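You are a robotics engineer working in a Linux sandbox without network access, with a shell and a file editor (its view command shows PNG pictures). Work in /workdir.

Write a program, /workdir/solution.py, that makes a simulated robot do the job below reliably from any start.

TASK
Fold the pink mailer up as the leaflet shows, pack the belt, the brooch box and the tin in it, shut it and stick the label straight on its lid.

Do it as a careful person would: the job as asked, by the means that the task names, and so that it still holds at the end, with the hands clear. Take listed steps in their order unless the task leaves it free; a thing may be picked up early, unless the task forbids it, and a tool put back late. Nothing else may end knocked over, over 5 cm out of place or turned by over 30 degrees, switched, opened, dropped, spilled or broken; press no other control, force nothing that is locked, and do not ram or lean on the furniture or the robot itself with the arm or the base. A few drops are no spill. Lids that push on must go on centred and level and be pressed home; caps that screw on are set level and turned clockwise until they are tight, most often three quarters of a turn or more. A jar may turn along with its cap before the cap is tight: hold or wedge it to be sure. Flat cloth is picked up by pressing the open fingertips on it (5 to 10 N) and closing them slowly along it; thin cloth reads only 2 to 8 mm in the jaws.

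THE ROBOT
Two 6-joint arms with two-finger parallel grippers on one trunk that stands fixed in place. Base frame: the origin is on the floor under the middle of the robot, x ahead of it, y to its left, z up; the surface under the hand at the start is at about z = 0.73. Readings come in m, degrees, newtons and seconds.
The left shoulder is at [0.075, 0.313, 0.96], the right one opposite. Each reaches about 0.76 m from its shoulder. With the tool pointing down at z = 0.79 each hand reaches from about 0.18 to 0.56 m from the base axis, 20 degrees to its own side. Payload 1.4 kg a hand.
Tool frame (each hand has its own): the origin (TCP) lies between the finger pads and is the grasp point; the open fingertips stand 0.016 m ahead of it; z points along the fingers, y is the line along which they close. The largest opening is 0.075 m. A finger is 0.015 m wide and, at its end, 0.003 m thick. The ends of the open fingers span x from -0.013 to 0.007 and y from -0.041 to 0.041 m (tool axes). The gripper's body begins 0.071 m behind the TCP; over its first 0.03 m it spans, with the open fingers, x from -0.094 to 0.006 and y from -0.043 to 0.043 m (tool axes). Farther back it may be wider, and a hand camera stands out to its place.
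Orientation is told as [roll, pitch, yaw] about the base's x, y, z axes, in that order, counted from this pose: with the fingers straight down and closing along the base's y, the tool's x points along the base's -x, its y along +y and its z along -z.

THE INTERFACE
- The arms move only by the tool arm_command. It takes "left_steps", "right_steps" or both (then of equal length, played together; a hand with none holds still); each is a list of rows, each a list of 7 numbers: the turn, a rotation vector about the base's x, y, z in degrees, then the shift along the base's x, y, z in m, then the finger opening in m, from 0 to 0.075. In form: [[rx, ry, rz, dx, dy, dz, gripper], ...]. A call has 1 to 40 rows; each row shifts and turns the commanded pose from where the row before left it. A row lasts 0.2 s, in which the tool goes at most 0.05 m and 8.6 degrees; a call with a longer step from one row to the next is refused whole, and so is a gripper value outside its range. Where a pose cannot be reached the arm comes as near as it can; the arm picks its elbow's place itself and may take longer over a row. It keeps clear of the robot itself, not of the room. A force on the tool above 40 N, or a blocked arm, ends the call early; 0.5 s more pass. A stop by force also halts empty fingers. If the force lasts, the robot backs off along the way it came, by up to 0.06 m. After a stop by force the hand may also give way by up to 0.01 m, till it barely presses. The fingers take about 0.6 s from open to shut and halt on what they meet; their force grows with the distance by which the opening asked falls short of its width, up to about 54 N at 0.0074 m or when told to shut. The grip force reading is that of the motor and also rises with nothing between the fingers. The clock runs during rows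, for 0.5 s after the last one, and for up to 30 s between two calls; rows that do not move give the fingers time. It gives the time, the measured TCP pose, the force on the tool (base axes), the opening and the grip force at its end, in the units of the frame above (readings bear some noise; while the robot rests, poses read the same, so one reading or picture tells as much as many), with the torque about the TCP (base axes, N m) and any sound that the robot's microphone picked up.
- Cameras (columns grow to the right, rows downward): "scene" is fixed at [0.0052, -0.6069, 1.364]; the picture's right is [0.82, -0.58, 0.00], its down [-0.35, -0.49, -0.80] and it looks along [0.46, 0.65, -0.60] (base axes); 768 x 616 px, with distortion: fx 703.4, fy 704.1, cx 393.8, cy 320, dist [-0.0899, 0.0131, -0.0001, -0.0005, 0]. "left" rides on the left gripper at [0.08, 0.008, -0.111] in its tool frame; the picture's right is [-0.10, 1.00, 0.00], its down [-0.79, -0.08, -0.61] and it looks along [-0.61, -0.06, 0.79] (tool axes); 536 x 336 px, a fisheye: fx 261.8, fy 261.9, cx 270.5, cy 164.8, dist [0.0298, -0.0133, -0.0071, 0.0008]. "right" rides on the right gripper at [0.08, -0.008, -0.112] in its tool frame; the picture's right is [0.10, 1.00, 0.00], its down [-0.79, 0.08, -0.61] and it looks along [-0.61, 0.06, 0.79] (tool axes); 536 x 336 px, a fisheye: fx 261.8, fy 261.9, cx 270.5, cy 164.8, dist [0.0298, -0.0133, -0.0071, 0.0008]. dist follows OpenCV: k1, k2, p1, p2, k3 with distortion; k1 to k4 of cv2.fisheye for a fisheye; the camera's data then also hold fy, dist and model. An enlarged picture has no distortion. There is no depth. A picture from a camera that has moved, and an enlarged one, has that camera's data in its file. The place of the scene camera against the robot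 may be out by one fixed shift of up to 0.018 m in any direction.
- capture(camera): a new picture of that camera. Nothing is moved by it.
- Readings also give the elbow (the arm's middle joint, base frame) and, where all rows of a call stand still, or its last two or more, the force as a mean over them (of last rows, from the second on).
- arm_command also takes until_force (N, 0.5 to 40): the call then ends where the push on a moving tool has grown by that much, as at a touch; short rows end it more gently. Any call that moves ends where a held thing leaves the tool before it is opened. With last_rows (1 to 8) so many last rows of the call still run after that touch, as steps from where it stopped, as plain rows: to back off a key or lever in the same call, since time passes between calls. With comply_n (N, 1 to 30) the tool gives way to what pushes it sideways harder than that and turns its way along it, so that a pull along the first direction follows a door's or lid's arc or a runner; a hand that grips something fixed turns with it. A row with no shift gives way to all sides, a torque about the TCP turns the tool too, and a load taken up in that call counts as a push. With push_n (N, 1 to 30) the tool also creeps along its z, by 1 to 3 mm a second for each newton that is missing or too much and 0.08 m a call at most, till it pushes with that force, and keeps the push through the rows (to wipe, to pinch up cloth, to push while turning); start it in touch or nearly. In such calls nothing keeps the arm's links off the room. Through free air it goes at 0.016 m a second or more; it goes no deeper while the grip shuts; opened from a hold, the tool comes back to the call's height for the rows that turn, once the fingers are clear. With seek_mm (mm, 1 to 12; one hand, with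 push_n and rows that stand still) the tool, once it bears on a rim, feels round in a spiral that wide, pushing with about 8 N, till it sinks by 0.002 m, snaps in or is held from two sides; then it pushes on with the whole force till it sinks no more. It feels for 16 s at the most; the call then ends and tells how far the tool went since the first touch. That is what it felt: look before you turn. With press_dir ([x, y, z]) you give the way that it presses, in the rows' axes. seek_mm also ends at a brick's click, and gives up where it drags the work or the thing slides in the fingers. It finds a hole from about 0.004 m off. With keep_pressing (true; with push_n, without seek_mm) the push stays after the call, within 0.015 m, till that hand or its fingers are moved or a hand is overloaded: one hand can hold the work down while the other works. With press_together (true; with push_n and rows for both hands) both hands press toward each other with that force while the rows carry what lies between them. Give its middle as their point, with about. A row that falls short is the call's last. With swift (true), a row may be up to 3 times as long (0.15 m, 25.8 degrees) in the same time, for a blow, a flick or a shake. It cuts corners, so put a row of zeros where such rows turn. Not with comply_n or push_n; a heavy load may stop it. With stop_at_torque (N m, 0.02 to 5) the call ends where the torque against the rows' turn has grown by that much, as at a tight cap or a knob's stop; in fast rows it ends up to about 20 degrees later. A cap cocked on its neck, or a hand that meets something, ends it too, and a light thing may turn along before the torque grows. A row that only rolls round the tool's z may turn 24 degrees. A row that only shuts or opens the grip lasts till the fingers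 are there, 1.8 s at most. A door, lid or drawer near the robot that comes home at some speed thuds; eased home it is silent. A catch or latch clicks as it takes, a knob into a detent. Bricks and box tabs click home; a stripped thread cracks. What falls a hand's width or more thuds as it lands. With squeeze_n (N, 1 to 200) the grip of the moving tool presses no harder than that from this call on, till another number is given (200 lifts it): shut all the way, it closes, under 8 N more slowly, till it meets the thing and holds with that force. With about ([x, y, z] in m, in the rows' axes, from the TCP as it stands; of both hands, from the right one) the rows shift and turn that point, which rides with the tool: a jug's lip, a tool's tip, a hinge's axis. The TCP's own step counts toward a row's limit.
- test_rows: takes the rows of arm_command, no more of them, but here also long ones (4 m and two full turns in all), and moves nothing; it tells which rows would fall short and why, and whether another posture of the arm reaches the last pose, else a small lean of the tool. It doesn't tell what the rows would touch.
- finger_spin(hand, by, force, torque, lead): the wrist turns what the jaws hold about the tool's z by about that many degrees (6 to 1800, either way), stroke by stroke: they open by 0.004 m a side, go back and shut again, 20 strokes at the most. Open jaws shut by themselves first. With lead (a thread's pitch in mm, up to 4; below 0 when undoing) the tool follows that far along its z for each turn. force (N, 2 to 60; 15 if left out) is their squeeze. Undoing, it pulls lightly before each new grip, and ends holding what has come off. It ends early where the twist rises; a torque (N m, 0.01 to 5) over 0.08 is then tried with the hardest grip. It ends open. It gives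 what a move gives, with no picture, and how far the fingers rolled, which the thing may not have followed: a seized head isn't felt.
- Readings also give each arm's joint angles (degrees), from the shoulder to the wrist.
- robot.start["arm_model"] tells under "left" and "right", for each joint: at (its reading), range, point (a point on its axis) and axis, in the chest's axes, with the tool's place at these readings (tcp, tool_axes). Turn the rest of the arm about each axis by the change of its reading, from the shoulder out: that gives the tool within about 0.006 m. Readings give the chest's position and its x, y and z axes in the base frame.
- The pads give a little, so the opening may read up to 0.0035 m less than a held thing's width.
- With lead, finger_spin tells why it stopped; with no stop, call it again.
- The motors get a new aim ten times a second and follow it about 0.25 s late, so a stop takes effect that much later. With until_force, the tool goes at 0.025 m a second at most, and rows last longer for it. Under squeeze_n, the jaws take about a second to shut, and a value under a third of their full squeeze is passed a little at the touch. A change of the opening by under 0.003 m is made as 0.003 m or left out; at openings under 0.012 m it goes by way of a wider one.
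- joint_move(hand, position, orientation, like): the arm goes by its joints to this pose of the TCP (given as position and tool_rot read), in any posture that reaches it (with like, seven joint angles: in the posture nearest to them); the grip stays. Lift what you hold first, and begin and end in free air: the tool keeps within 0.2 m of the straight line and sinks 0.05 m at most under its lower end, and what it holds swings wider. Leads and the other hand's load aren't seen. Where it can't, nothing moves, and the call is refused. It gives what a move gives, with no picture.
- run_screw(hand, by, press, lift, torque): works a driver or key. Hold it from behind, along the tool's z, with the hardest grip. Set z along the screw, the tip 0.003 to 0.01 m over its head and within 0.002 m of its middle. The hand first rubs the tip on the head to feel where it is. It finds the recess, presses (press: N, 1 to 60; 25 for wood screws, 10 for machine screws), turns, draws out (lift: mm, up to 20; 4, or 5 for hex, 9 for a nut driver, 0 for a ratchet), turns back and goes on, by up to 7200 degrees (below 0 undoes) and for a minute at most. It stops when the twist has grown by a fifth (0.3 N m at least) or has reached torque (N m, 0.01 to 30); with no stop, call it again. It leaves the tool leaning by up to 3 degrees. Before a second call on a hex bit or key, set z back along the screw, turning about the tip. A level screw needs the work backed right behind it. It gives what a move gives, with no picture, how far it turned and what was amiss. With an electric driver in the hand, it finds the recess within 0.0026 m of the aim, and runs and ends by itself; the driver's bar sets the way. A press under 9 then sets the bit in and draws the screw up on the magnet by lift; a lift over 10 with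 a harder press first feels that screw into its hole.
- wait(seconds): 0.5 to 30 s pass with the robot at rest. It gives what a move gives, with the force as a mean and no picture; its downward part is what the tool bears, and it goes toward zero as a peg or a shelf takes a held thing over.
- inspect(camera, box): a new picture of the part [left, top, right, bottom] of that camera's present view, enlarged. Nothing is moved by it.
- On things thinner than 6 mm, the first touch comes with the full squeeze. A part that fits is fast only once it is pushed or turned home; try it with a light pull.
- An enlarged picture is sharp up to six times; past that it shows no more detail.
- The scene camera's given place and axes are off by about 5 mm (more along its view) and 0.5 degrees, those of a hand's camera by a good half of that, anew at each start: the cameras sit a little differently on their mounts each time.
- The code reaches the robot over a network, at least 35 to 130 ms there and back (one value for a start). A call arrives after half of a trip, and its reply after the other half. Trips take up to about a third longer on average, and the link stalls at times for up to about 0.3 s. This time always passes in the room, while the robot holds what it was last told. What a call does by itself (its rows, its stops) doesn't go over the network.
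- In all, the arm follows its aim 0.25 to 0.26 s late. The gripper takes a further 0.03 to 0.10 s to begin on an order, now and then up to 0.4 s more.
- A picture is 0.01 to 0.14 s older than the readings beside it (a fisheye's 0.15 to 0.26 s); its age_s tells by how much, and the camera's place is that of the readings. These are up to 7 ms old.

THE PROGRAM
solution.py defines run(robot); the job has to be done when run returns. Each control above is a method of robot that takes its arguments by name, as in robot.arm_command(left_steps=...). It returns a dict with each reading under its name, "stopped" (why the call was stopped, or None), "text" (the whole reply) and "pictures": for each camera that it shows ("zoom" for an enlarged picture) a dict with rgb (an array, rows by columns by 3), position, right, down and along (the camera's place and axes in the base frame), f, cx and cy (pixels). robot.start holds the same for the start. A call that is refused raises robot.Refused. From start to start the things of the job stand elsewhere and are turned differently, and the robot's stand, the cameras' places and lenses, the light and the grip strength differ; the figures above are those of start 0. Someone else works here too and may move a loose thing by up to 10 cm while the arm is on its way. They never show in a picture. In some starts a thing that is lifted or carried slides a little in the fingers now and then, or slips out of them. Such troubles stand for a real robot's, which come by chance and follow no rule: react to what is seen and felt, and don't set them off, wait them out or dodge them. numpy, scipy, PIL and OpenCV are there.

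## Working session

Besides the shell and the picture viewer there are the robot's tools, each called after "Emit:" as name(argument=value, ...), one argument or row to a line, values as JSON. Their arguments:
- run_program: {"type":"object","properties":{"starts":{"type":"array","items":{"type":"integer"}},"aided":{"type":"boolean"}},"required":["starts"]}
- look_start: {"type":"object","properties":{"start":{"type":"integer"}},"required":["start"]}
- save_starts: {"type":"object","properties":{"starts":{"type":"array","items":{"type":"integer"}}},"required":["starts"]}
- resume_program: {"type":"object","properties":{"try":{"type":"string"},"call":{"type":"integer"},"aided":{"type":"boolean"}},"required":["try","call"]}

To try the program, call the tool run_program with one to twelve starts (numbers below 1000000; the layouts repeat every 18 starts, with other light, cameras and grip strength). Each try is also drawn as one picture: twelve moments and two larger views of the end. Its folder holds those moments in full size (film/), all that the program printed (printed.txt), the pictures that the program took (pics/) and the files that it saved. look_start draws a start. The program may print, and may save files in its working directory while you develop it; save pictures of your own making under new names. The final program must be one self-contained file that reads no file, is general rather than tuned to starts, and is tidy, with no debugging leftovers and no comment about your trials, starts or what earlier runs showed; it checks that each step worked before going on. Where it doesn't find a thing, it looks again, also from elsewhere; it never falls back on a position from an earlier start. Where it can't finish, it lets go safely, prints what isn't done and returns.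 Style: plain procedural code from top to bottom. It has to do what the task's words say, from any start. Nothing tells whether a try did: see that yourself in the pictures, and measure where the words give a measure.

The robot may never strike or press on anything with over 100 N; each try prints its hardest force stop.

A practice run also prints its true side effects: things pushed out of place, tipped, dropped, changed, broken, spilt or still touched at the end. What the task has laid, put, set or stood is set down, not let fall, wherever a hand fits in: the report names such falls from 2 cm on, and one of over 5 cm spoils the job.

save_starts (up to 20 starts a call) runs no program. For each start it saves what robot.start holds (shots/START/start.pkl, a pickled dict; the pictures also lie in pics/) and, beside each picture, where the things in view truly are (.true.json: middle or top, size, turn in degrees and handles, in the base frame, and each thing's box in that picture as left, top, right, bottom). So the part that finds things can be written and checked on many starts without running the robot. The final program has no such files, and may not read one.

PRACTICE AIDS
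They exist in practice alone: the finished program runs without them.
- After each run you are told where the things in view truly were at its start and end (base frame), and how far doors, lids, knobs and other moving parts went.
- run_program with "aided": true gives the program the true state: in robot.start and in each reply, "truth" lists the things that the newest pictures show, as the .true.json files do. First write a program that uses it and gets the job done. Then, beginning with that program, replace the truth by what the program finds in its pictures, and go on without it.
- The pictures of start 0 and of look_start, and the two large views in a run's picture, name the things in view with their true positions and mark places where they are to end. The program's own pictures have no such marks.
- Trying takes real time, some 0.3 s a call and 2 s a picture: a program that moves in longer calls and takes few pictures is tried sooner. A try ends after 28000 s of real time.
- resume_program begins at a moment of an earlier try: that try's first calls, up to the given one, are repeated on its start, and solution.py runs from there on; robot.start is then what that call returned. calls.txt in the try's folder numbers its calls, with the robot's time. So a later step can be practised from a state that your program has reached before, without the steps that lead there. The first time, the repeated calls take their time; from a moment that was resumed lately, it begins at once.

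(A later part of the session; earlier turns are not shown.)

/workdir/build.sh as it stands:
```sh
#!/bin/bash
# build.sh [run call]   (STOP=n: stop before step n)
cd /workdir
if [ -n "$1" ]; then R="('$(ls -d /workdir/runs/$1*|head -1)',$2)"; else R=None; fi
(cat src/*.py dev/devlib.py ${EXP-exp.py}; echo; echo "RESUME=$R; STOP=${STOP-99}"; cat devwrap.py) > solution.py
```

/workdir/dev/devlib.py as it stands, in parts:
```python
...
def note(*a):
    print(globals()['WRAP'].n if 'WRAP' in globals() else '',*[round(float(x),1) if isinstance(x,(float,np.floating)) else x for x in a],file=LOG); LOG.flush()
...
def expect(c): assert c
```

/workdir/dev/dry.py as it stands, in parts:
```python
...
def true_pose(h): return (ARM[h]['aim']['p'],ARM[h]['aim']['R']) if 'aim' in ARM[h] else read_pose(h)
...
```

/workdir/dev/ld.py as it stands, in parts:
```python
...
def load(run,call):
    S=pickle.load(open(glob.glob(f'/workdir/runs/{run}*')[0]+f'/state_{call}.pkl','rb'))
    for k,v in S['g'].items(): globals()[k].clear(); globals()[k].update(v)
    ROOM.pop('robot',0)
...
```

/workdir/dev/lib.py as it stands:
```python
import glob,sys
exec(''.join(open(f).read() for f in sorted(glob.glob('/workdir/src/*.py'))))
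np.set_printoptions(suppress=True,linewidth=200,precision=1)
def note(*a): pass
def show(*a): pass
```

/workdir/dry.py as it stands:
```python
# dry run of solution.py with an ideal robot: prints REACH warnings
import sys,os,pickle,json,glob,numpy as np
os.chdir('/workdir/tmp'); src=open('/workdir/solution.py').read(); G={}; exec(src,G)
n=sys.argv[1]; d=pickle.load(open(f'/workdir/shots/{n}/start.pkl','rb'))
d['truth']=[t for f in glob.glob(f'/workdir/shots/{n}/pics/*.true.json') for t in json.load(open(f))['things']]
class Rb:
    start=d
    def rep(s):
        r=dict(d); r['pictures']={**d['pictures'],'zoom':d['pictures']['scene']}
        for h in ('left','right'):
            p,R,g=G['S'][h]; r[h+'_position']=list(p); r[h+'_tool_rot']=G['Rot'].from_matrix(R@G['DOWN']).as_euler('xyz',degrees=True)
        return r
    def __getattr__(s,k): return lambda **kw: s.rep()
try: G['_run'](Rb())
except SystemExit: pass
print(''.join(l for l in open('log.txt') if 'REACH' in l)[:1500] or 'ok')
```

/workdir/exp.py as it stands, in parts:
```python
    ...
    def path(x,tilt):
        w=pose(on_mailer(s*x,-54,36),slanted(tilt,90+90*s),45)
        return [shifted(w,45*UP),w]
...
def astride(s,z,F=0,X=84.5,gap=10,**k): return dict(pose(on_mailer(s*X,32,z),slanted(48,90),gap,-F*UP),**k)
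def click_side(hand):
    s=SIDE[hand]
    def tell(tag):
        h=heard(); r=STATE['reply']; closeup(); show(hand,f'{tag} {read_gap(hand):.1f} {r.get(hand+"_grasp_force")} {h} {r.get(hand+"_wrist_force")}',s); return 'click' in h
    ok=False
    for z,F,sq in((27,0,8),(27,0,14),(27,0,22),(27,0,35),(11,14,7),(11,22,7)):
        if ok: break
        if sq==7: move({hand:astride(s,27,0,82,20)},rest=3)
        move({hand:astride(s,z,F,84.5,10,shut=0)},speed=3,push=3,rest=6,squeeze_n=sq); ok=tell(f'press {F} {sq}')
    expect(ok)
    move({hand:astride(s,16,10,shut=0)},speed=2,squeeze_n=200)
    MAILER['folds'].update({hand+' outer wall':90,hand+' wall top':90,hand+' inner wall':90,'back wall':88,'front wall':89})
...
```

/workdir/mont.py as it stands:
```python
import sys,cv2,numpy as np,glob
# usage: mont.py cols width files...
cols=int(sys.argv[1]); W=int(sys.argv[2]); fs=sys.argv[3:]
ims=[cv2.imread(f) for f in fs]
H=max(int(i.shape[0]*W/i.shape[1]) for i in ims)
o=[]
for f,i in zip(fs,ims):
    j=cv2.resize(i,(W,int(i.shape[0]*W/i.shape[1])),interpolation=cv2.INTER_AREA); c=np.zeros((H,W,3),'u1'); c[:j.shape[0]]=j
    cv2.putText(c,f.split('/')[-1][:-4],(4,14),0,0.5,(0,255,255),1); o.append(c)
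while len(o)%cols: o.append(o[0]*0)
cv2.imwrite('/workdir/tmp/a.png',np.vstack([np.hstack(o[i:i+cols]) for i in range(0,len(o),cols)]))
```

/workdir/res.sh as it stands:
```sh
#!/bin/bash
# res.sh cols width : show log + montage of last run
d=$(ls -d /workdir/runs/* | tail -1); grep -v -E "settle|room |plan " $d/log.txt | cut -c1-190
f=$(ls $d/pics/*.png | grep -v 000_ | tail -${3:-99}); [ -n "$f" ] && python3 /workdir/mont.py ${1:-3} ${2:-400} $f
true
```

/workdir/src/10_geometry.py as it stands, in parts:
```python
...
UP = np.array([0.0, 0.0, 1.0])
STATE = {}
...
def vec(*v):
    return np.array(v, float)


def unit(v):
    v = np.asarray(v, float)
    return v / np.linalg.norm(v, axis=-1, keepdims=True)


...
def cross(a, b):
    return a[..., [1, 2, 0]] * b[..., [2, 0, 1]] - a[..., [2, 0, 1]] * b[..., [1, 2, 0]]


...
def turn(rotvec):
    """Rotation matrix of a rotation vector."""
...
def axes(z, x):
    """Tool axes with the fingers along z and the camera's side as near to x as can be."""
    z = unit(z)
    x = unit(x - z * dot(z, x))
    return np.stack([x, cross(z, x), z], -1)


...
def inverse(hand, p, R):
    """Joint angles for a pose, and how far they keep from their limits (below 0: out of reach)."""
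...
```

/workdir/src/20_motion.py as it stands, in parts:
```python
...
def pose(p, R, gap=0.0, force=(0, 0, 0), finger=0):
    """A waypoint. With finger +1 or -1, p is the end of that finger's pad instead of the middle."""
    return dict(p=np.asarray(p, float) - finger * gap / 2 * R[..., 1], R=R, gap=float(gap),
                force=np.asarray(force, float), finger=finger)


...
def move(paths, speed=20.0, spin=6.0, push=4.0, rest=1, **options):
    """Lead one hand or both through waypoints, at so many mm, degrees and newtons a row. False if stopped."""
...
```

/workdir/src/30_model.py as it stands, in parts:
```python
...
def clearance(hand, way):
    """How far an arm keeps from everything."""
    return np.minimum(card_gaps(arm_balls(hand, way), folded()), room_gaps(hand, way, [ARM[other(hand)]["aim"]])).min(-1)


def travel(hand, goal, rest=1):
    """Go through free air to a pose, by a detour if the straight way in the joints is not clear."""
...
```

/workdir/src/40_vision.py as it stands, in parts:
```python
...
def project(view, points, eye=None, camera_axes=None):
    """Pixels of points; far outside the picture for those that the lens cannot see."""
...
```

```bash
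cd /workdir; ./res.sh 3 400 6 | sed -E 's/ (llw|rbe|rfe)=-?[0-9]+//g'
```

```text
458 ===== 8 s_lclick
461 press 0 8 18.2 7.6  [0.2, -1.4, -0.5] l aim [-79.5  32.   27. ] is [-67.7  35.8  31.1] M[353 -25 732] -88 t0 lbe=89 lfe=89 liw=79 low=89 lwt=86 row=1
464 press 0 14 17.9 13.4  [0.8, -1.2, 0.8] l aim [-79.5  32.   27. ] is [-67.9  35.7  31.1] M[353 -25 732] -88 t0 lbe=89 lfe=89 liw=82 low=89 lwt=84 row=1
467 press 0 22 12.5 17.8  [-0.6, 0.4, 1.8] l aim [-79.5  32.   27. ] is [-72.1  36.1  32.2] M[354 -25 731] -88 t0 lbe=90 lfe=90 liw=102 low=90 lwt=70 row=1
470 press 0 35 8.7 33.0  [1.6, -1.8, 0.5] l aim [-79.5  32.   27. ] is [-75.2  36.1  32.4] M[354 -24 731] -89 t0 lbe=90 lfe=90 liw=111 low=90 lwt=69 row=1
475 press 14 7 14.1 6.9  [-1.8, -0.3, 23.1] l aim [-79.5  32.   11. ] is [-68.9  38.   19.5] M[354 -24 731] -89 t0 lbe=90 lfe=90 liw=102 low=90 lwt=72 row=1 rwt=1
480 press 22 7 14.1 6.8  [-3.5, 2.1, 35.8] l aim [-79.5  32.   11. ] is [-71.7  33.1  14.7] M[356 -23 731] -89 t0 lbe=90 lfe=90 liw=102 low=89 lwt=72 row=1 rwt=1
480 EXC     ~~~~~~~~~~^^^
  File "solution.py", line 1210, in click_side
    expect(ok)
    ~~~~~~^^^^
  File "solution.py", line 1066, in expect
    def expect(c): assert c
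                          ^
AssertionError
```

```bash
cd /workdir; python3 - <<'E'
s=open('exp.py').read()
a=s.index("    ok=False\n    for z,F,sq"); b=s.index("    expect(ok)")
s=s[:a]+'''    move({hand:astride(s,16,0,79,28)},speed=4); tell('low')
    move({hand:astride(s,18,0,84.5,10,shut=0)},speed=3,rest=4,squeeze_n=200); ok=tell('hard')
    for F,sq in((0,9),(12,9),(18,9),(24,9),(24,6),(24,3)):
        if ok: break
        move({hand:astride(s,11 if F else 18,F,84.5,10,shut=0)},speed=3,push=3,rest=3,squeeze_n=sq); ok=tell(f'press {F} {sq}')
'''+s[b:]
open('exp.py','w').write(s)
E
./build.sh 050 458
```

```text
(no output)
```

Emit:
resume_program(
  try="050_start13",
  call=458,
  aided=true,
)

```text
start 13: the program ran to its end; ended at 675 s after 62 calls; force stops 0; side effects: none; picture: runs/052_start13/film.png
truly, at the start (base frame, m): pink mailer middle [0.347, -0.066, 0.731], turned -88.0 degrees; belt middle [0.309, 0.276, 0.744], turned -87.0 degrees; pink mailer inside top [0.351, -0.066, 0.733], turned -88.0 degrees; brooch box middle [0.389, 0.281, 0.744], turned -83.0 degrees; tin middle [0.469, 0.285, 0.744], turned -87.0 degrees; label middle [0.414, -0.302, 0.805], turned -121.0 degrees; pink mailer front wall middle [0.263, -0.068, 0.731], turned to 0.0 degrees (shut 90.0, open 0.0); pink mailer back wall middle [0.432, -0.064, 0.731], turned to -0.0 degrees (shut 90.0, open 0.0); pink mailer right outer wall middle [0.35, -0.185, 0.731], turned to -0.0 degrees (shut 90.0, open 0.0); pink mailer right front ear middle [0.267, -0.177, 0.731], turned to -0.0 degrees (shut 90.0, open 0.0); pink mailer left outer wall middle [0.344, 0.053, 0.731], turned to -0.0 degrees (shut 90.0, open 0.0); pink mailer left front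 ear middle [0.261, 0.041, 0.731], turned to -0.0 degrees (shut 90.0, open 0.0); pink mailer right wall top middle [0.351, -0.219, 0.731], turned to 0.0 degrees (shut 90.0, open 0.0); pink mailer right back ear middle [0.433, -0.172, 0.731], turned to 0.0 degrees (shut 90.0, open 0.0); pink mailer left back ear middle [0.427, 0.045, 0.731], turned to 0.0 degrees (shut 90.0, open 0.0); pink mailer left wall top middle [0.343, 0.087, 0.731], turned to 0.0 degrees (shut 90.0, open 0.0)
truly, at the end (base frame, m): pink mailer middle [0.353, -0.021, 0.731], turned -90.0 degrees; belt middle [0.309, 0.276, 0.744], turned -87.0 degrees; pink mailer inside top [0.357, -0.021, 0.733], turned -90.0 degrees; brooch box middle [0.389, 0.281, 0.744], turned -83.0 degrees; tin middle [0.469, 0.285, 0.744], turned -87.0 degrees; label middle [0.414, -0.302, 0.805], turned -121.0 degrees; label feeder middle [0.453, -0.326, 0.767], turned -121.0 degrees; order tray middle [0.389, 0.281, 0.736], turned -87.0 degrees; pink mailer right lid wing middle [0.408, -0.121, 0.845], turned to 0.0 degrees (shut 90.0, open 0.0); pink mailer right wall top middle [0.352, -0.106, 0.793], turned to 81.7 degrees (shut 90.0, open 0.0); pink mailer right front ear middle [0.322, -0.106, 0.761], turned to 89.5 degrees (shut 90.0, open 0.0); pink mailer right outer wall middle [0.352, -0.109, 0.762], turned to 89.6 degrees (shut 90.0, open 0.0); pink mailer right inner wall middle [0.352, -0.102, 0.764], turned to 97.6 degrees (shut 90.0, open 0.0); pink mailer left lid wing middle [0.409, 0.078, 0.845], turned to 1.1 degrees (shut 90.0, open 0.0); pink mailer left wall top middle [0.353, 0.064, 0.793], turned to 80.0 degrees (shut 90.0, open 0.0); pink mailer left front ear middle [0.323, 0.065, 0.761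], turned to 89.5 degrees (shut 90.0, open 0.0)
truly, parts that move: pink mailer front wall turns from 90 (shut) to 0 (open) degrees: 0 at the start, 0 to 89.1 on the way, 89.1 at the end; pink mailer back wall turns from 90 (shut) to 0 (open) degrees: -0 at the start, -0 to 90.4 on the way, 89.1 at the end; pink mailer right outer wall turns from 90 (shut) to 0 (open) degrees: -0 at the start, -0 to 90.5 on the way, 89.6 at the end; pink mailer right front ear turns from 90 (shut) to 0 (open) degrees: -0 at the start, -0 to 94.1 on the way, 89.5 at the end; pink mailer left outer wall turns from 90 (shut) to 0 (open) degrees: -0 at the start, -0 to 90.3 on the way, 89.6 at the end; pink mailer left front ear turns from 90 (shut) to 0 (open) degrees: -0 at the start, -0 to 91.6 on the way, 89.5 at the end; pink mailer right wall top turns from 90 (shut) to 0 (open) degrees: 0 at the start, 0 to 98.2 on the way, 81.7 at the end; pink mailer right back ear turns from 90 (shut) to 0 (open) degrees: 0 at the start, 0 to 92.1 on the way, 89.5 at the end
```

```bash
cd /workdir; ./res.sh 3 400 6 | sed -E 's/ (llw|rbe|rfe)=-?[0-9]+//g'
```

```text
458 ===== 8 s_lclick
461 low 28.1 1.1  [-1.5, 1.2, 2.6] l aim [-65.  32.  16.] is [-56.8  41.   26.7] M[356 -23 732] -90 t0 bw=90 lbe=93 lfe=91 liw=66 low=89 lwt=89 row=1 rwt=1
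464 hard 8.4 55.5  [2.6, -1.7, 0.8] l aim [-79.5  32.   18. ] is [-75.4  41.6  27.1] M[356 -24 731] -90 t0 lbe=90 lfe=90 liw=110 low=90 lwt=70 row=1 rwt=1
467 press 0 9 9.1 11.9  [1.4, -1.7, 0.0] l aim [-79.5  32.   18. ] is [-75.4  41.9  27.2] M[356 -24 731] -90 t0 lbe=90 lfe=90 liw=110 low=90 lwt=70 row=1 rwt=1
470 press 12 9 9.1 10.5 click, click [-2.6, 1.2, 16.3] l aim [-79.5  32.   11. ] is [-74.1  44.5  23.2] M[356 -24 731] -90 t0 lbe=90 lfe=90 liw=100 low=90 lwt=80 row=1 rw
477 sync M[356 -24 732] -90 t0 bw=90 lbe=90 lfe=90 liw=100 low=90 lwt=81 l=1
477 ===== 9 s_rroll
482 rocked l aim [-93.   26.9  15.3] is [-90.7  33.7  21.8] M[350 -20 753] -90 t13 bw=90 fw=88 lbe=90 lfe=90 liw=100 low=90 lwt=81 rwt=1
487 under r aim [197.1  -0.   40.3] is [199.1   3.1  41.1] M[353 -19 734] -90 t2 bw=90 fw=88 lbe=90 lfe=90 liw=100 low=90 lwt=81 riw=9 row=18 rwt=10
489 roll 60.0 r aim [45.1 21.  73.1] is [42.8 28.5 76.9] M[353 -19 733] -90 t1 lbe=90 lfe=90 liw=100 low=90 lwt=81 riw=13 row=90 rwt=67
492 roll 27.7  r aim [65. 32. 22.] is [56.2 41.6 31.1] M[354 -19 733] -90 t1 bw=90 lbe=90 lfe=90 liw=100 low=90 lwt=81 riw=55 row=89 rwt=98
492 ===== 10 s_rclick
495 low 27.7 1.3  [0.9, 0.0, 1.0] r aim [65. 32. 16.] is [55.9 42.6 26. ] M[354 -19 733] -90 t1 bw=90 lbe=90 lfe=90 liw=100 low=90 lwt=81 riw=58 row=89 rwt=98
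498 hard 8.7 57.1  [1.5, 2.2, -0.5] r aim [79.5 32.  18. ] is [74.8 41.7 26.6] M[353 -19 732] -90 t1 lbe=90 lfe=90 liw=100 low=90 lwt=81 riw=106 row=90 rwt=75
501 press 0 9 9.1 11.7  [0.5, -0.3, 0.0] r aim [79.5 32.  18. ] is [74.7 41.7 26.6] M[353 -19 732] -90 t1 lbe=90 lfe=90 liw=100 low=90 lwt=81 riw=106 row=90 rwt=75
504 press 12 9 9.5 10.4 click, click [-1.7, -1.3, 18.1] r aim [79.5 32.  11. ] is [72.3 43.7 24.3] M[353 -19 732] -90 t1 lbe=90 lfe=90 liw=100 low=90 lwt=81 riw=100 row=90 rwt=
519 sync M[353 -21 731] -90 t0 lwt=80 riw=98 row=90 rwt=82
520 ===== 11 
```

```bash
cd /workdir; ls runs/052*/pics | tail -2; ls runs/052*/film | tail -3; f=$(ls runs/052*/pics/*zoom.png | tail -1); python3 mont.py 1 700 $f
```

```text
576_zoom.json
576_zoom.png
09_675s.png
10_675s.png
11_675s.png
```

View /workdir/tmp/a.png

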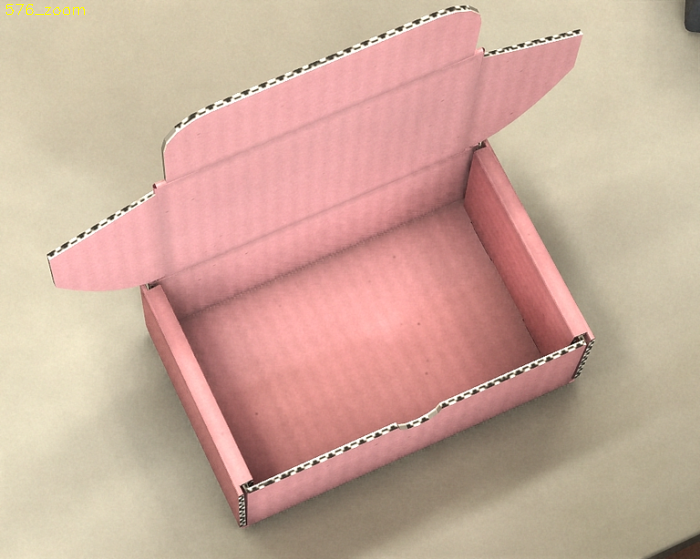

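```bash
cd /workdir; cat > exp2.py <<'E'
exec(open('/workdir/exp.py').read())
def handzoom(h,half=85):
    c=dict(STATE['robot'].start['pictures']['scene']); c.update(eye=1000*c['position'],axes=np.array([c['right'],c['down'],c['along']]).T)
    p,R=true_pose(h); P=p-55*R[:,2]; u,v=project(c,P); a=half*c['f']/np.linalg.norm(P-c['eye'])
    r=STATE['robot'].inspect(camera='scene',box=[int(max(0,u-a)),int(max(0,v-a)),int(min(767,u+a)),int(min(615,v+a))])
    note('zoom',p,R.round(3).tolist())
def s_look():
    eye=1000*STATE['robot'].start['pictures']['scene']['position']; P=vec(400,330,900); v=unit(P-eye)
    x=v; z=unit(cross(v,cross(vec(0.3,-0.5,-1),v)))
    for sx in (-1,):
        R=axes(z,sx*x)
        for g in (75,50):
            travel(L,pose(P,R,g),rest=3); handzoom(L)
STEPS=STEPS+[s_look]
E
sed -i 's/^exec(open(.\/workdir\/exp.py.).read())$//' exp2.py; EXP="exp.py exp2.py" ./build.sh 052 520; python3 -c "
import pickle;s=pickle.load(open('shots/13/start.pkl','rb'));print(s['pictures']['scene']['position'])"
```

```text
[0.0634 0.1721 1.7694]
```

Emit:
resume_program(
  try="052_start13",
  call=520,
  aided=true,
)

```text
start 13: the program ran to its end; ended at 675 s after 0 calls; force stops 0; side effects: none; picture: runs/053_start13/film.png
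truly, at the start (base frame, m): pink mailer middle [0.347, -0.066, 0.731], turned -88.0 degrees; belt middle [0.309, 0.276, 0.744], turned -87.0 degrees; pink mailer inside top [0.351, -0.066, 0.733], turned -88.0 degrees; brooch box middle [0.389, 0.281, 0.744], turned -83.0 degrees; tin middle [0.469, 0.285, 0.744], turned -87.0 degrees; label middle [0.414, -0.302, 0.805], turned -121.0 degrees; pink mailer front wall middle [0.263, -0.068, 0.731], turned to 0.0 degrees (shut 90.0, open 0.0); pink mailer back wall middle [0.432, -0.064, 0.731], turned to -0.0 degrees (shut 90.0, open 0.0); pink mailer right outer wall middle [0.35, -0.185, 0.731], turned to -0.0 degrees (shut 90.0, open 0.0); pink mailer right front ear middle [0.267, -0.177, 0.731], turned to -0.0 degrees (shut 90.0, open 0.0); pink mailer left outer wall middle [0.344, 0.053, 0.731], turned to -0.0 degrees (shut 90.0, open 0.0); pink mailer left front ear middle [0.261, 0.041, 0.731], turned to -0.0 degrees (shut 90.0, open 0.0); pink mailer right wall top middle [0.351, -0.219, 0.731], turned to 0.0 degrees (shut 90.0, open 0.0); pink mailer right back ear middle [0.433, -0.172, 0.731], turned to 0.0 degrees (shut 90.0, open 0.0); pink mailer left back ear middle [0.427, 0.045, 0.731], turned to 0.0 degrees (shut 90.0, open 0.0); pink mailer left wall top middle [0.343, 0.087, 0.731], turned to 0.0 degrees (shut 90.0, open 0.0)
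truly, at the end (base frame, m): pink mailer middle [0.353, -0.021, 0.731], turned -90.0 degrees; belt middle [0.309, 0.276, 0.744], turned -87.0 degrees; pink mailer inside top [0.357, -0.021, 0.733], turned -90.0 degrees; brooch box middle [0.389, 0.281, 0.744], turned -83.0 degrees; tin middle [0.469, 0.285, 0.744], turned -87.0 degrees; label middle [0.414, -0.302, 0.805], turned -121.0 degrees; label feeder middle [0.453, -0.326, 0.767], turned -121.0 degrees; order tray middle [0.389, 0.281, 0.736], turned -87.0 degrees; pink mailer right lid wing middle [0.408, -0.121, 0.845], turned to 0.0 degrees (shut 90.0, open 0.0); pink mailer right wall top middle [0.352, -0.106, 0.793], turned to 81.7 degrees (shut 90.0, open 0.0); pink mailer right front ear middle [0.322, -0.106, 0.761], turned to 89.5 degrees (shut 90.0, open 0.0); pink mailer right outer wall middle [0.352, -0.109, 0.762], turned to 89.6 degrees (shut 90.0, open 0.0); pink mailer right inner wall middle [0.352, -0.102, 0.764], turned to 97.6 degrees (shut 90.0, open 0.0); pink mailer left lid wing middle [0.409, 0.078, 0.845], turned to 1.1 degrees (shut 90.0, open 0.0); pink mailer left wall top middle [0.353, 0.064, 0.793], turned to 80.0 degrees (shut 90.0, open 0.0); pink mailer left front ear middle [0.323, 0.065, 0.761], turned to 89.5 degrees (shut 90.0, open 0.0)
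truly, parts that move: pink mailer front wall turns from 90 (shut) to 0 (open) degrees: 0 at the start, 0 to 89.1 on the way, 89.1 at the end; pink mailer back wall turns from 90 (shut) to 0 (open) degrees: -0 at the start, -0 to 90.4 on the way, 89.1 at the end; pink mailer right outer wall turns from 90 (shut) to 0 (open) degrees: -0 at the start, -0 to 90.5 on the way, 89.6 at the end; pink mailer right front ear turns from 90 (shut) to 0 (open) degrees: -0 at the start, -0 to 94.1 on the way, 89.5 at the end; pink mailer left outer wall turns from 90 (shut) to 0 (open) degrees: -0 at the start, -0 to 90.3 on the way, 89.6 at the end; pink mailer left front ear turns from 90 (shut) to 0 (open) degrees: -0 at the start, -0 to 91.6 on the way, 89.5 at the end; pink mailer right wall top turns from 90 (shut) to 0 (open) degrees: 0 at the start, 0 to 98.2 on the way, 81.7 at the end; pink mailer right back ear turns from 90 (shut) to 0 (open) degrees: 0 at the start, 0 to 92.1 on the way, 89.5 at the end
FAILED Failed("a place is out of the left arm's reach")
```

```bash
cd /workdir; ./res.sh 2 600 2
```

```text
520 ===== 11 s_look
520 EXC     try: step()
         ~~~~^^
  File "solution.py", line 1273, in s_look
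    travel(L,pose(P,R,g),rest=3); handzoom(L)
    ~~~~~~^^^^^^^^^^^^^^^^^^^^^^
  File "solution.py", line 536, in travel
    raise Failed(f"a place is out of the {hand} arm's reach")
<run_path>.Failed: a place is out of the left arm's reach
```

View /workdir/tmp/a.png

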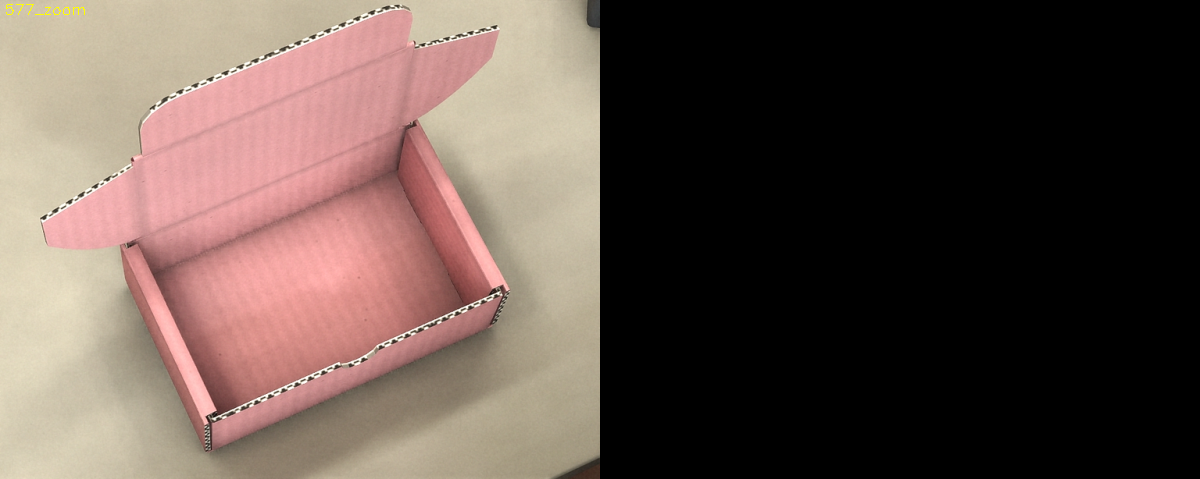

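```bash
cd /workdir; python3 - <<'E'
s=open('exp2.py').read()
a=s.index("    eye=1000")
s=s[:a]+'''    eye=vec(63,172,1769); best=None
    for P in (vec(400,200,1000),vec(500,200,950),vec(450,100,1050),vec(550,300,1000)):
        v=unit(P-eye)
        for sx in (1,-1):
            for a in range(0,360,15):
                z=turn(a*v)@unit(cross(v,UP)); w=pose(P,axes(z,sx*v),75); m=inverse(L,P,w['R'])[1]
                if m>8 and clearance(L,w)>30 and (best is None or m>best[0]): best=(m,w)
    for g in (75,50):
        travel(L,dict(best[1],gap=g),rest=3); handzoom(L,110)
STEPS=STEPS+[s_look]
'''
open('exp2.py','w').write(s)
E
sed -i "s#exec(open('/workdir/exp.py').read())#[exec(open('/workdir/'+f).read(),globals()) for f in __import__('os').environ.get('EXP','exp.py').split()]#" dev/dry.py
sed -i "s#^last=99#handzoom=closeup\nlast=99#" dev/dry.py
EXP="exp.py exp2.py" python3 dev/dry.py 052 520; EXP="exp.py exp2.py" ./build.sh 052 520
```

```text
-- s_lookTraceback (most recent call last):
  File "/workdir/dev/dry.py", line 39, in <module>
    try: s()
         ~^^
  File "<string>", line 16, in s_look
TypeError: 'NoneType' object is not subscriptable
```

```bash
cd /workdir; sed -i 's/for P in (vec(400,200,1000).*:/for P in [vec(x,y,z) for x in (450,550,620) for y in (200,300) for z in (950,1050,1150)]:/; s/if m>8 and clearance(L,w)>30/if m>5 and clearance(L,w)>20/' exp2.py; sed -i 's/^    for g in (75,50):/    note("room",best[0],best[1]["p"],best[1]["R"][:,2])\n&/' exp2.py; EXP="exp.py exp2.py" python3 dev/dry.py 052 520; EXP="exp.py exp2.py" ./build.sh 052 520
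```

```text
-- s_look
  room 8 [ 450.  200. 1150.] [ 0.6 -0.7  0.4]
```

Emit:
resume_program(
  try="052_start13",
  call=520,
  aided=true,
)

```text
start 13: the program ran to its end; ended at 684 s after 6 calls; force stops 0; side effects: none; picture: runs/054_start13/film.png
truly, at the start (base frame, m): pink mailer middle [0.347, -0.066, 0.731], turned -88.0 degrees; belt middle [0.309, 0.276, 0.744], turned -87.0 degrees; pink mailer inside top [0.351, -0.066, 0.733], turned -88.0 degrees; brooch box middle [0.389, 0.281, 0.744], turned -83.0 degrees; tin middle [0.469, 0.285, 0.744], turned -87.0 degrees; label middle [0.414, -0.302, 0.805], turned -121.0 degrees; pink mailer front wall middle [0.263, -0.068, 0.731], turned to 0.0 degrees (shut 90.0, open 0.0); pink mailer back wall middle [0.432, -0.064, 0.731], turned to -0.0 degrees (shut 90.0, open 0.0); pink mailer right outer wall middle [0.35, -0.185, 0.731], turned to -0.0 degrees (shut 90.0, open 0.0); pink mailer right front ear middle [0.267, -0.177, 0.731], turned to -0.0 degrees (shut 90.0, open 0.0); pink mailer left outer wall middle [0.344, 0.053, 0.731], turned to -0.0 degrees (shut 90.0, open 0.0); pink mailer left front ear middle [0.261, 0.041, 0.731], turned to -0.0 degrees (shut 90.0, open 0.0); pink mailer right wall top middle [0.351, -0.219, 0.731], turned to 0.0 degrees (shut 90.0, open 0.0); pink mailer right back ear middle [0.433, -0.172, 0.731], turned to 0.0 degrees (shut 90.0, open 0.0); pink mailer left back ear middle [0.427, 0.045, 0.731], turned to 0.0 degrees (shut 90.0, open 0.0); pink mailer left wall top middle [0.343, 0.087, 0.731], turned to 0.0 degrees (shut 90.0, open 0.0)
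truly, at the end (base frame, m): pink mailer middle [0.353, -0.021, 0.731], turned -90.0 degrees; belt middle [0.309, 0.276, 0.744], turned -87.0 degrees; pink mailer inside top [0.357, -0.021, 0.733], turned -90.0 degrees; brooch box middle [0.389, 0.281, 0.744], turned -83.0 degrees; tin middle [0.469, 0.285, 0.744], turned -87.0 degrees; label middle [0.414, -0.302, 0.805], turned -121.0 degrees; label feeder middle [0.453, -0.326, 0.767], turned -121.0 degrees; pink mailer right lid wing middle [0.408, -0.121, 0.845], turned to 0.0 degrees (shut 90.0, open 0.0); pink mailer tuck flap middle [0.409, -0.021, 0.924], turned to 1.1 degrees (shut 90.0, open 0.0); pink mailer left lid wing middle [0.409, 0.078, 0.845], turned to 1.1 degrees (shut 90.0, open 0.0); pink mailer right wall top middle [0.352, -0.106, 0.793], turned to 81.7 degrees (shut 90.0, open 0.0); pink mailer right outer wall middle [0.352, -0.109, 0.762], turned to 89.6 degrees (shut 90.0, open 0.0); pink mailer right inner wall middle [0.352, -0.102, 0.764], turned to 97.6 degrees (shut 90.0, open 0.0); pink mailer lid middle [0.408, -0.021, 0.845], turned to 0.4 degrees (shut 90.0, open 0.0); pink mailer left wall top middle [0.353, 0.064, 0.793], turned to 80.0 degrees (shut 90.0, open 0.0); pink mailer front wall middle [0.298, -0.02, 0.762], turned to 89.1 degrees (shut 90.0, open 0.0)
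truly, parts that move: pink mailer front wall turns from 90 (shut) to 0 (open) degrees: 0 at the start, 0 to 89.1 on the way, 89.1 at the end; pink mailer back wall turns from 90 (shut) to 0 (open) degrees: -0 at the start, -0 to -0 on the way, -0 at the end; pink mailer right outer wall turns from 90 (shut) to 0 (open) degrees: -0 at the start, -0 to 89.6 on the way, 89.6 at the end; pink mailer right front ear turns from 90 (shut) to 0 (open) degrees: -0 at the start, -0 to 89.5 on the way, 89.5 at the end; pink mailer left outer wall turns from 90 (shut) to 0 (open) degrees: -0 at the start, -0 to -0 on the way, -0 at the end; pink mailer left front ear turns from 90 (shut) to 0 (open) degrees: -0 at the start, -0 to 89.5 on the way, 89.5 at the end; pink mailer right wall top turns from 90 (shut) to 0 (open) degrees: 0 at the start, 0 to 81.7 on the way, 81.7 at the end; pink mailer right back ear turns from 90 (shut) to 0 (open) degrees: 0 at the start, 0 to 0 on the way, 0 at the end
```

```bash
cd /workdir; ./res.sh 2 600 2
```

```text
520 ===== 11 s_look
523 zoom [ 447.5  196.7 1150.8] [[0.529, 0.549, 0.647], [0.038, 0.746, -0.665], [-0.848, 0.376, 0.373]]
526 zoom [ 446.9  196.5 1150.9] [[0.529, 0.553, 0.643], [0.036, 0.743, -0.668], [-0.848, 0.376, 0.373]]
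526 ===== 12 
```

View /workdir/tmp/a.png

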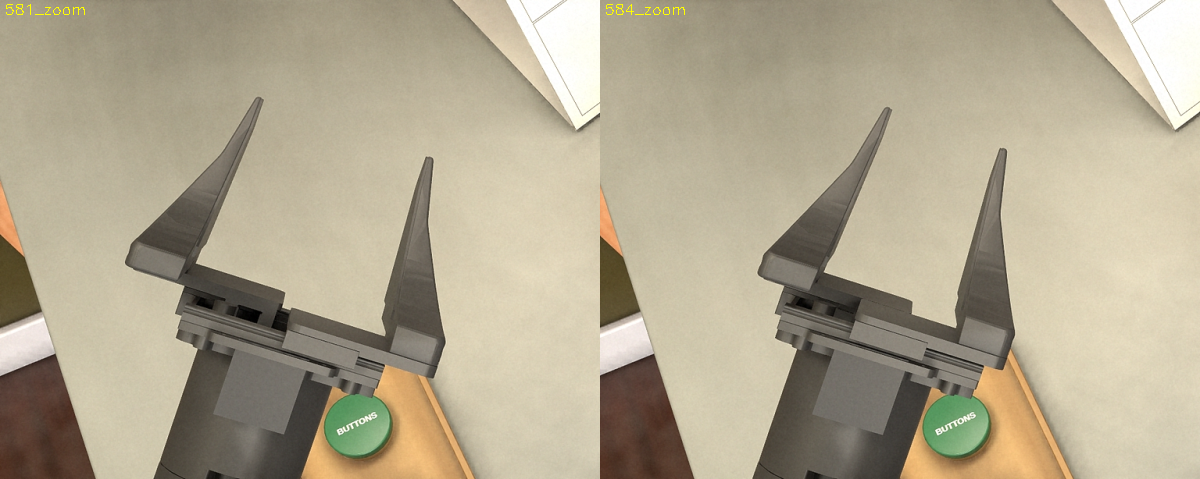

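```bash
cd /workdir; python3 - <<'E'
import json
for t in json.load(open('shots/13/pics/000_scene.true.json' if __import__('os').path.exists('shots/13/pics/000_scene.true.json') else __import__('glob').glob('shots/13/**/*scene*.true.json',recursive=True)[0])):
    if 'mailer ' not in t['name'] or 'inside' in t['name']: print({k:v for k,v in t.items() if k not in('box',)})
E
cat dev/explain.py dev/lib.py | head -50
```

```text
def describe(w):
    z=w['R'][:,2]@turn(MAILER['yaw']*UP); x=w['R'][:,0]@turn(MAILER['yaw']*UP)
    return f"p{in_mailer(w['p']).round()} tilt{np.degrees(np.arccos(-z[2])):.0f} head{np.degrees(np.arctan2(z[1],z[0])):.0f} cam{np.degrees(np.arctan2(x[1],x[0])):.0f} gap{w['gap']:.0f}"
def terms(hand,w,shapes,beside=None):
    o=as_commanded(hand,w); b=arm_balls(hand,w); beside=[ARM[other(hand)]['aim']] if beside is None else beside
    c=np.max([CARD_ROOM-card_gaps(b,f) for f in shapes],0) if shapes else np.zeros(1)
    return f"ik{min(inverse(hand,w['p'],w['R'])[1],inverse(hand,o['p'],o['R'])[1]):.0f} room{room_gaps(hand,w,[]).min():.0f} +hands{room_gaps(hand,w,beside).min():.0f} cardshort{c.max():.0f}@{GRIPPER[min(c.argmax(),len(GRIPPER)-1),:3].round()}"
import os
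V=os.environ.get('V')
_plan=plan
def plan(hand,knots,beside=None):
    ways=_plan(hand,knots,beside)
    for i,(k,w) in enumerate(zip(knots,ways)):
        if V or i in(0,len(ways)-1): print('   ',i,describe(w),terms(hand,w,k['shapes'],beside))
    return ways
_press_on=press_on
def press_on(hand,way,force):
    print('    press',describe(way),terms(hand,way,[folded()])); _press_on(hand,way,force)
_roomiest=roomiest
def roomiest(hand,paths,shapes=None,beside=None):
    paths=list(paths); sh=[folded()] if shapes is None else shapes
    try: p=_roomiest(hand,paths,shapes,beside); show=[p]
    except Failed: p=None; show=paths[:6]
    for q in show:
        w=max(q,key=lambda w:crowding(hand,w,sh,beside)); print('    worst',describe(w),terms(hand,w,sh,beside))
    if p is None: sys.exit()
    return p
_knot_costs=knot_costs
def knot_costs(hand,k,beside=None):
    r=_knot_costs(hand,k,beside)
    if not len(r[0]):
        st=np.flatnonzero(k['only']); print('   no stance at',k['point'],'of',len(st))
        for i in st[::max(1,len(st)//5)][:6]:
            w=knot_pose(k,i); print('      ',describe(w),terms(hand,w,k['shapes'],beside))
    return r
import glob,sys
exec(''.join(open(f).read() for f in sorted(glob.glob('/workdir/src/*.py'))))
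np.set_printoptions(suppress=True,linewidth=200,precision=1)
def note(*a): pass
def show(*a): passTraceback (most recent call last):
  File "<stdin>", line 3, in <module>
TypeError: string indices must be integers, not 'str'
```

```bash
cd /workdir; python3 - <<'E'
import json,glob,pickle
f=glob.glob('shots/13/**/*scene*.true.json',recursive=True)[0]; J=json.load(open(f)); print(J.keys())
for t in [v for v in J.values() if isinstance(v,list)][0]:
    if 'mailer ' not in t['name'] or 'inside' in t['name']: print({k:v for k,v in t.items() if 'box' not in k})
for i in range(18):
    T={}
    for f in glob.glob(f'shots/{i}/**/*.true.json',recursive=True):
        for t in [v for v in json.load(open(f)).values() if isinstance(v,list)][0]: T[t['name']]=t
    print(i,*[f"{n[:6]}({1000*T[n]['centre'][0]:.0f},{1000*T[n]['centre'][1]:.0f},{T[n]['yaw']:.0f})" for n in('belt','brooch box','tin','order tray','label','label feeder') if n in T])
E
```

```text
dict_keys(['time_s', 'things'])
{'name': 'pink mailer', 'centre': [0.347, -0.066, 0.731], 'size': [0.176, 0.108, 0.003], 'yaw': -88.0, 'tilt': 0, 'foot_top_z': [0.73, 0.733]}
{'name': 'belt', 'centre': [0.309, 0.276, 0.744], 'size': [0.052, 0.052, 0.016], 'yaw': -87.0, 'tilt': 0, 'foot_top_z': [0.736, 0.752]}
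{'name': 'pink mailer inside', 'top': [0.351, -0.066, 0.733], 'size': [0.132, 0.081], 'yaw': -88.0}
{'name': 'brooch box', 'centre': [0.389, 0.281, 0.744], 'size': [0.05, 0.044, 0.016], 'yaw': -83.0, 'tilt': 0, 'foot_top_z': [0.736, 0.752]}
{'name': 'tin', 'centre': [0.469, 0.285, 0.744], 'size': [0.046, 0.046, 0.016], 'yaw': -87.0, 'tilt': 0, 'foot_top_z': [0.736, 0.752]}
{'name': 'label', 'centre': [0.414, -0.302, 0.805], 'size': [0.056, 0.076, 0.0], 'yaw': -121.0, 'tilt': 0, 'foot_top_z': [0.805, 0.806]}
0 belt(543,235,26) brooch(507,307,30) tin(472,378,26) label(451,-351,-120)
1 belt(566,288,66) brooch(492,320,70) tin(419,352,66) order (492,320,66) label(540,-382,-89) label (585,-381,-89)
2 belt(188,490,-145) brooch(234,425,-141) tin(280,360,-145) order (234,425,-145) label(340,-265,-69) label (382,-249,-69)
3 belt(349,296,-5) brooch(355,376,-1) tin(362,456,-5) order (355,376,-5) label(427,-259,-116)
4 belt(441,300,-43) brooch(495,359,-39) tin(550,417,-43) label(395,-343,-86)
5 belt(373,278,-96) brooch(452,270,-92) tin(532,262,-96) label(438,-447,-64)
6 belt(440,280,-64) brooch(512,315,-60) tin(584,350,-64) label(377,-314,-119)
7 belt(618,167,-1) brooch(619,247,3) tin(620,327,-1) label(489,-442,-93)
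8 belt(577,314,40) brooch(525,375,44) tin(473,436,40) order (525,375,40) label(479,-348,-80) label (523,-340,-80)
9 belt(456,426,131) brooch(396,373,135) tin(336,320,131) order (396,373,131) label(390,-288,-75) label (433,-276,-75)
10 belt(605,311,79) brooch(526,326,83) tin(448,341,79) label(421,-247,-110)
11 belt(475,192,-64) brooch(547,226,-60) tin(619,261,-64) label(475,-451,-90)
12 belt(277,217,-90) brooch(357,217,-86) tin(437,218,-90) order (357,217,-90) label(313,-470,-100)
13 belt(309,276,-87) brooch(389,281,-83) tin(469,285,-87) label(414,-302,-121)
14 belt(397,133,3) brooch(393,213,7) tin(389,293,3) order (393,213,3) label(428,-461,-113)
15 belt(529,120,-4) brooch(535,200,0) tin(540,279,-4) label(462,-370,-107) label (505,-383,-107)
16 belt(361,319,-96) brooch(440,311,-92) tin(520,304,-96) order (440,311,-96) label(493,-339,-94) label (538,-342,-94)
17 belt(737,320,81) brooch(658,333,85) tin(579,346,81) label(542,-240,-121) label (580,-263,-121)
```

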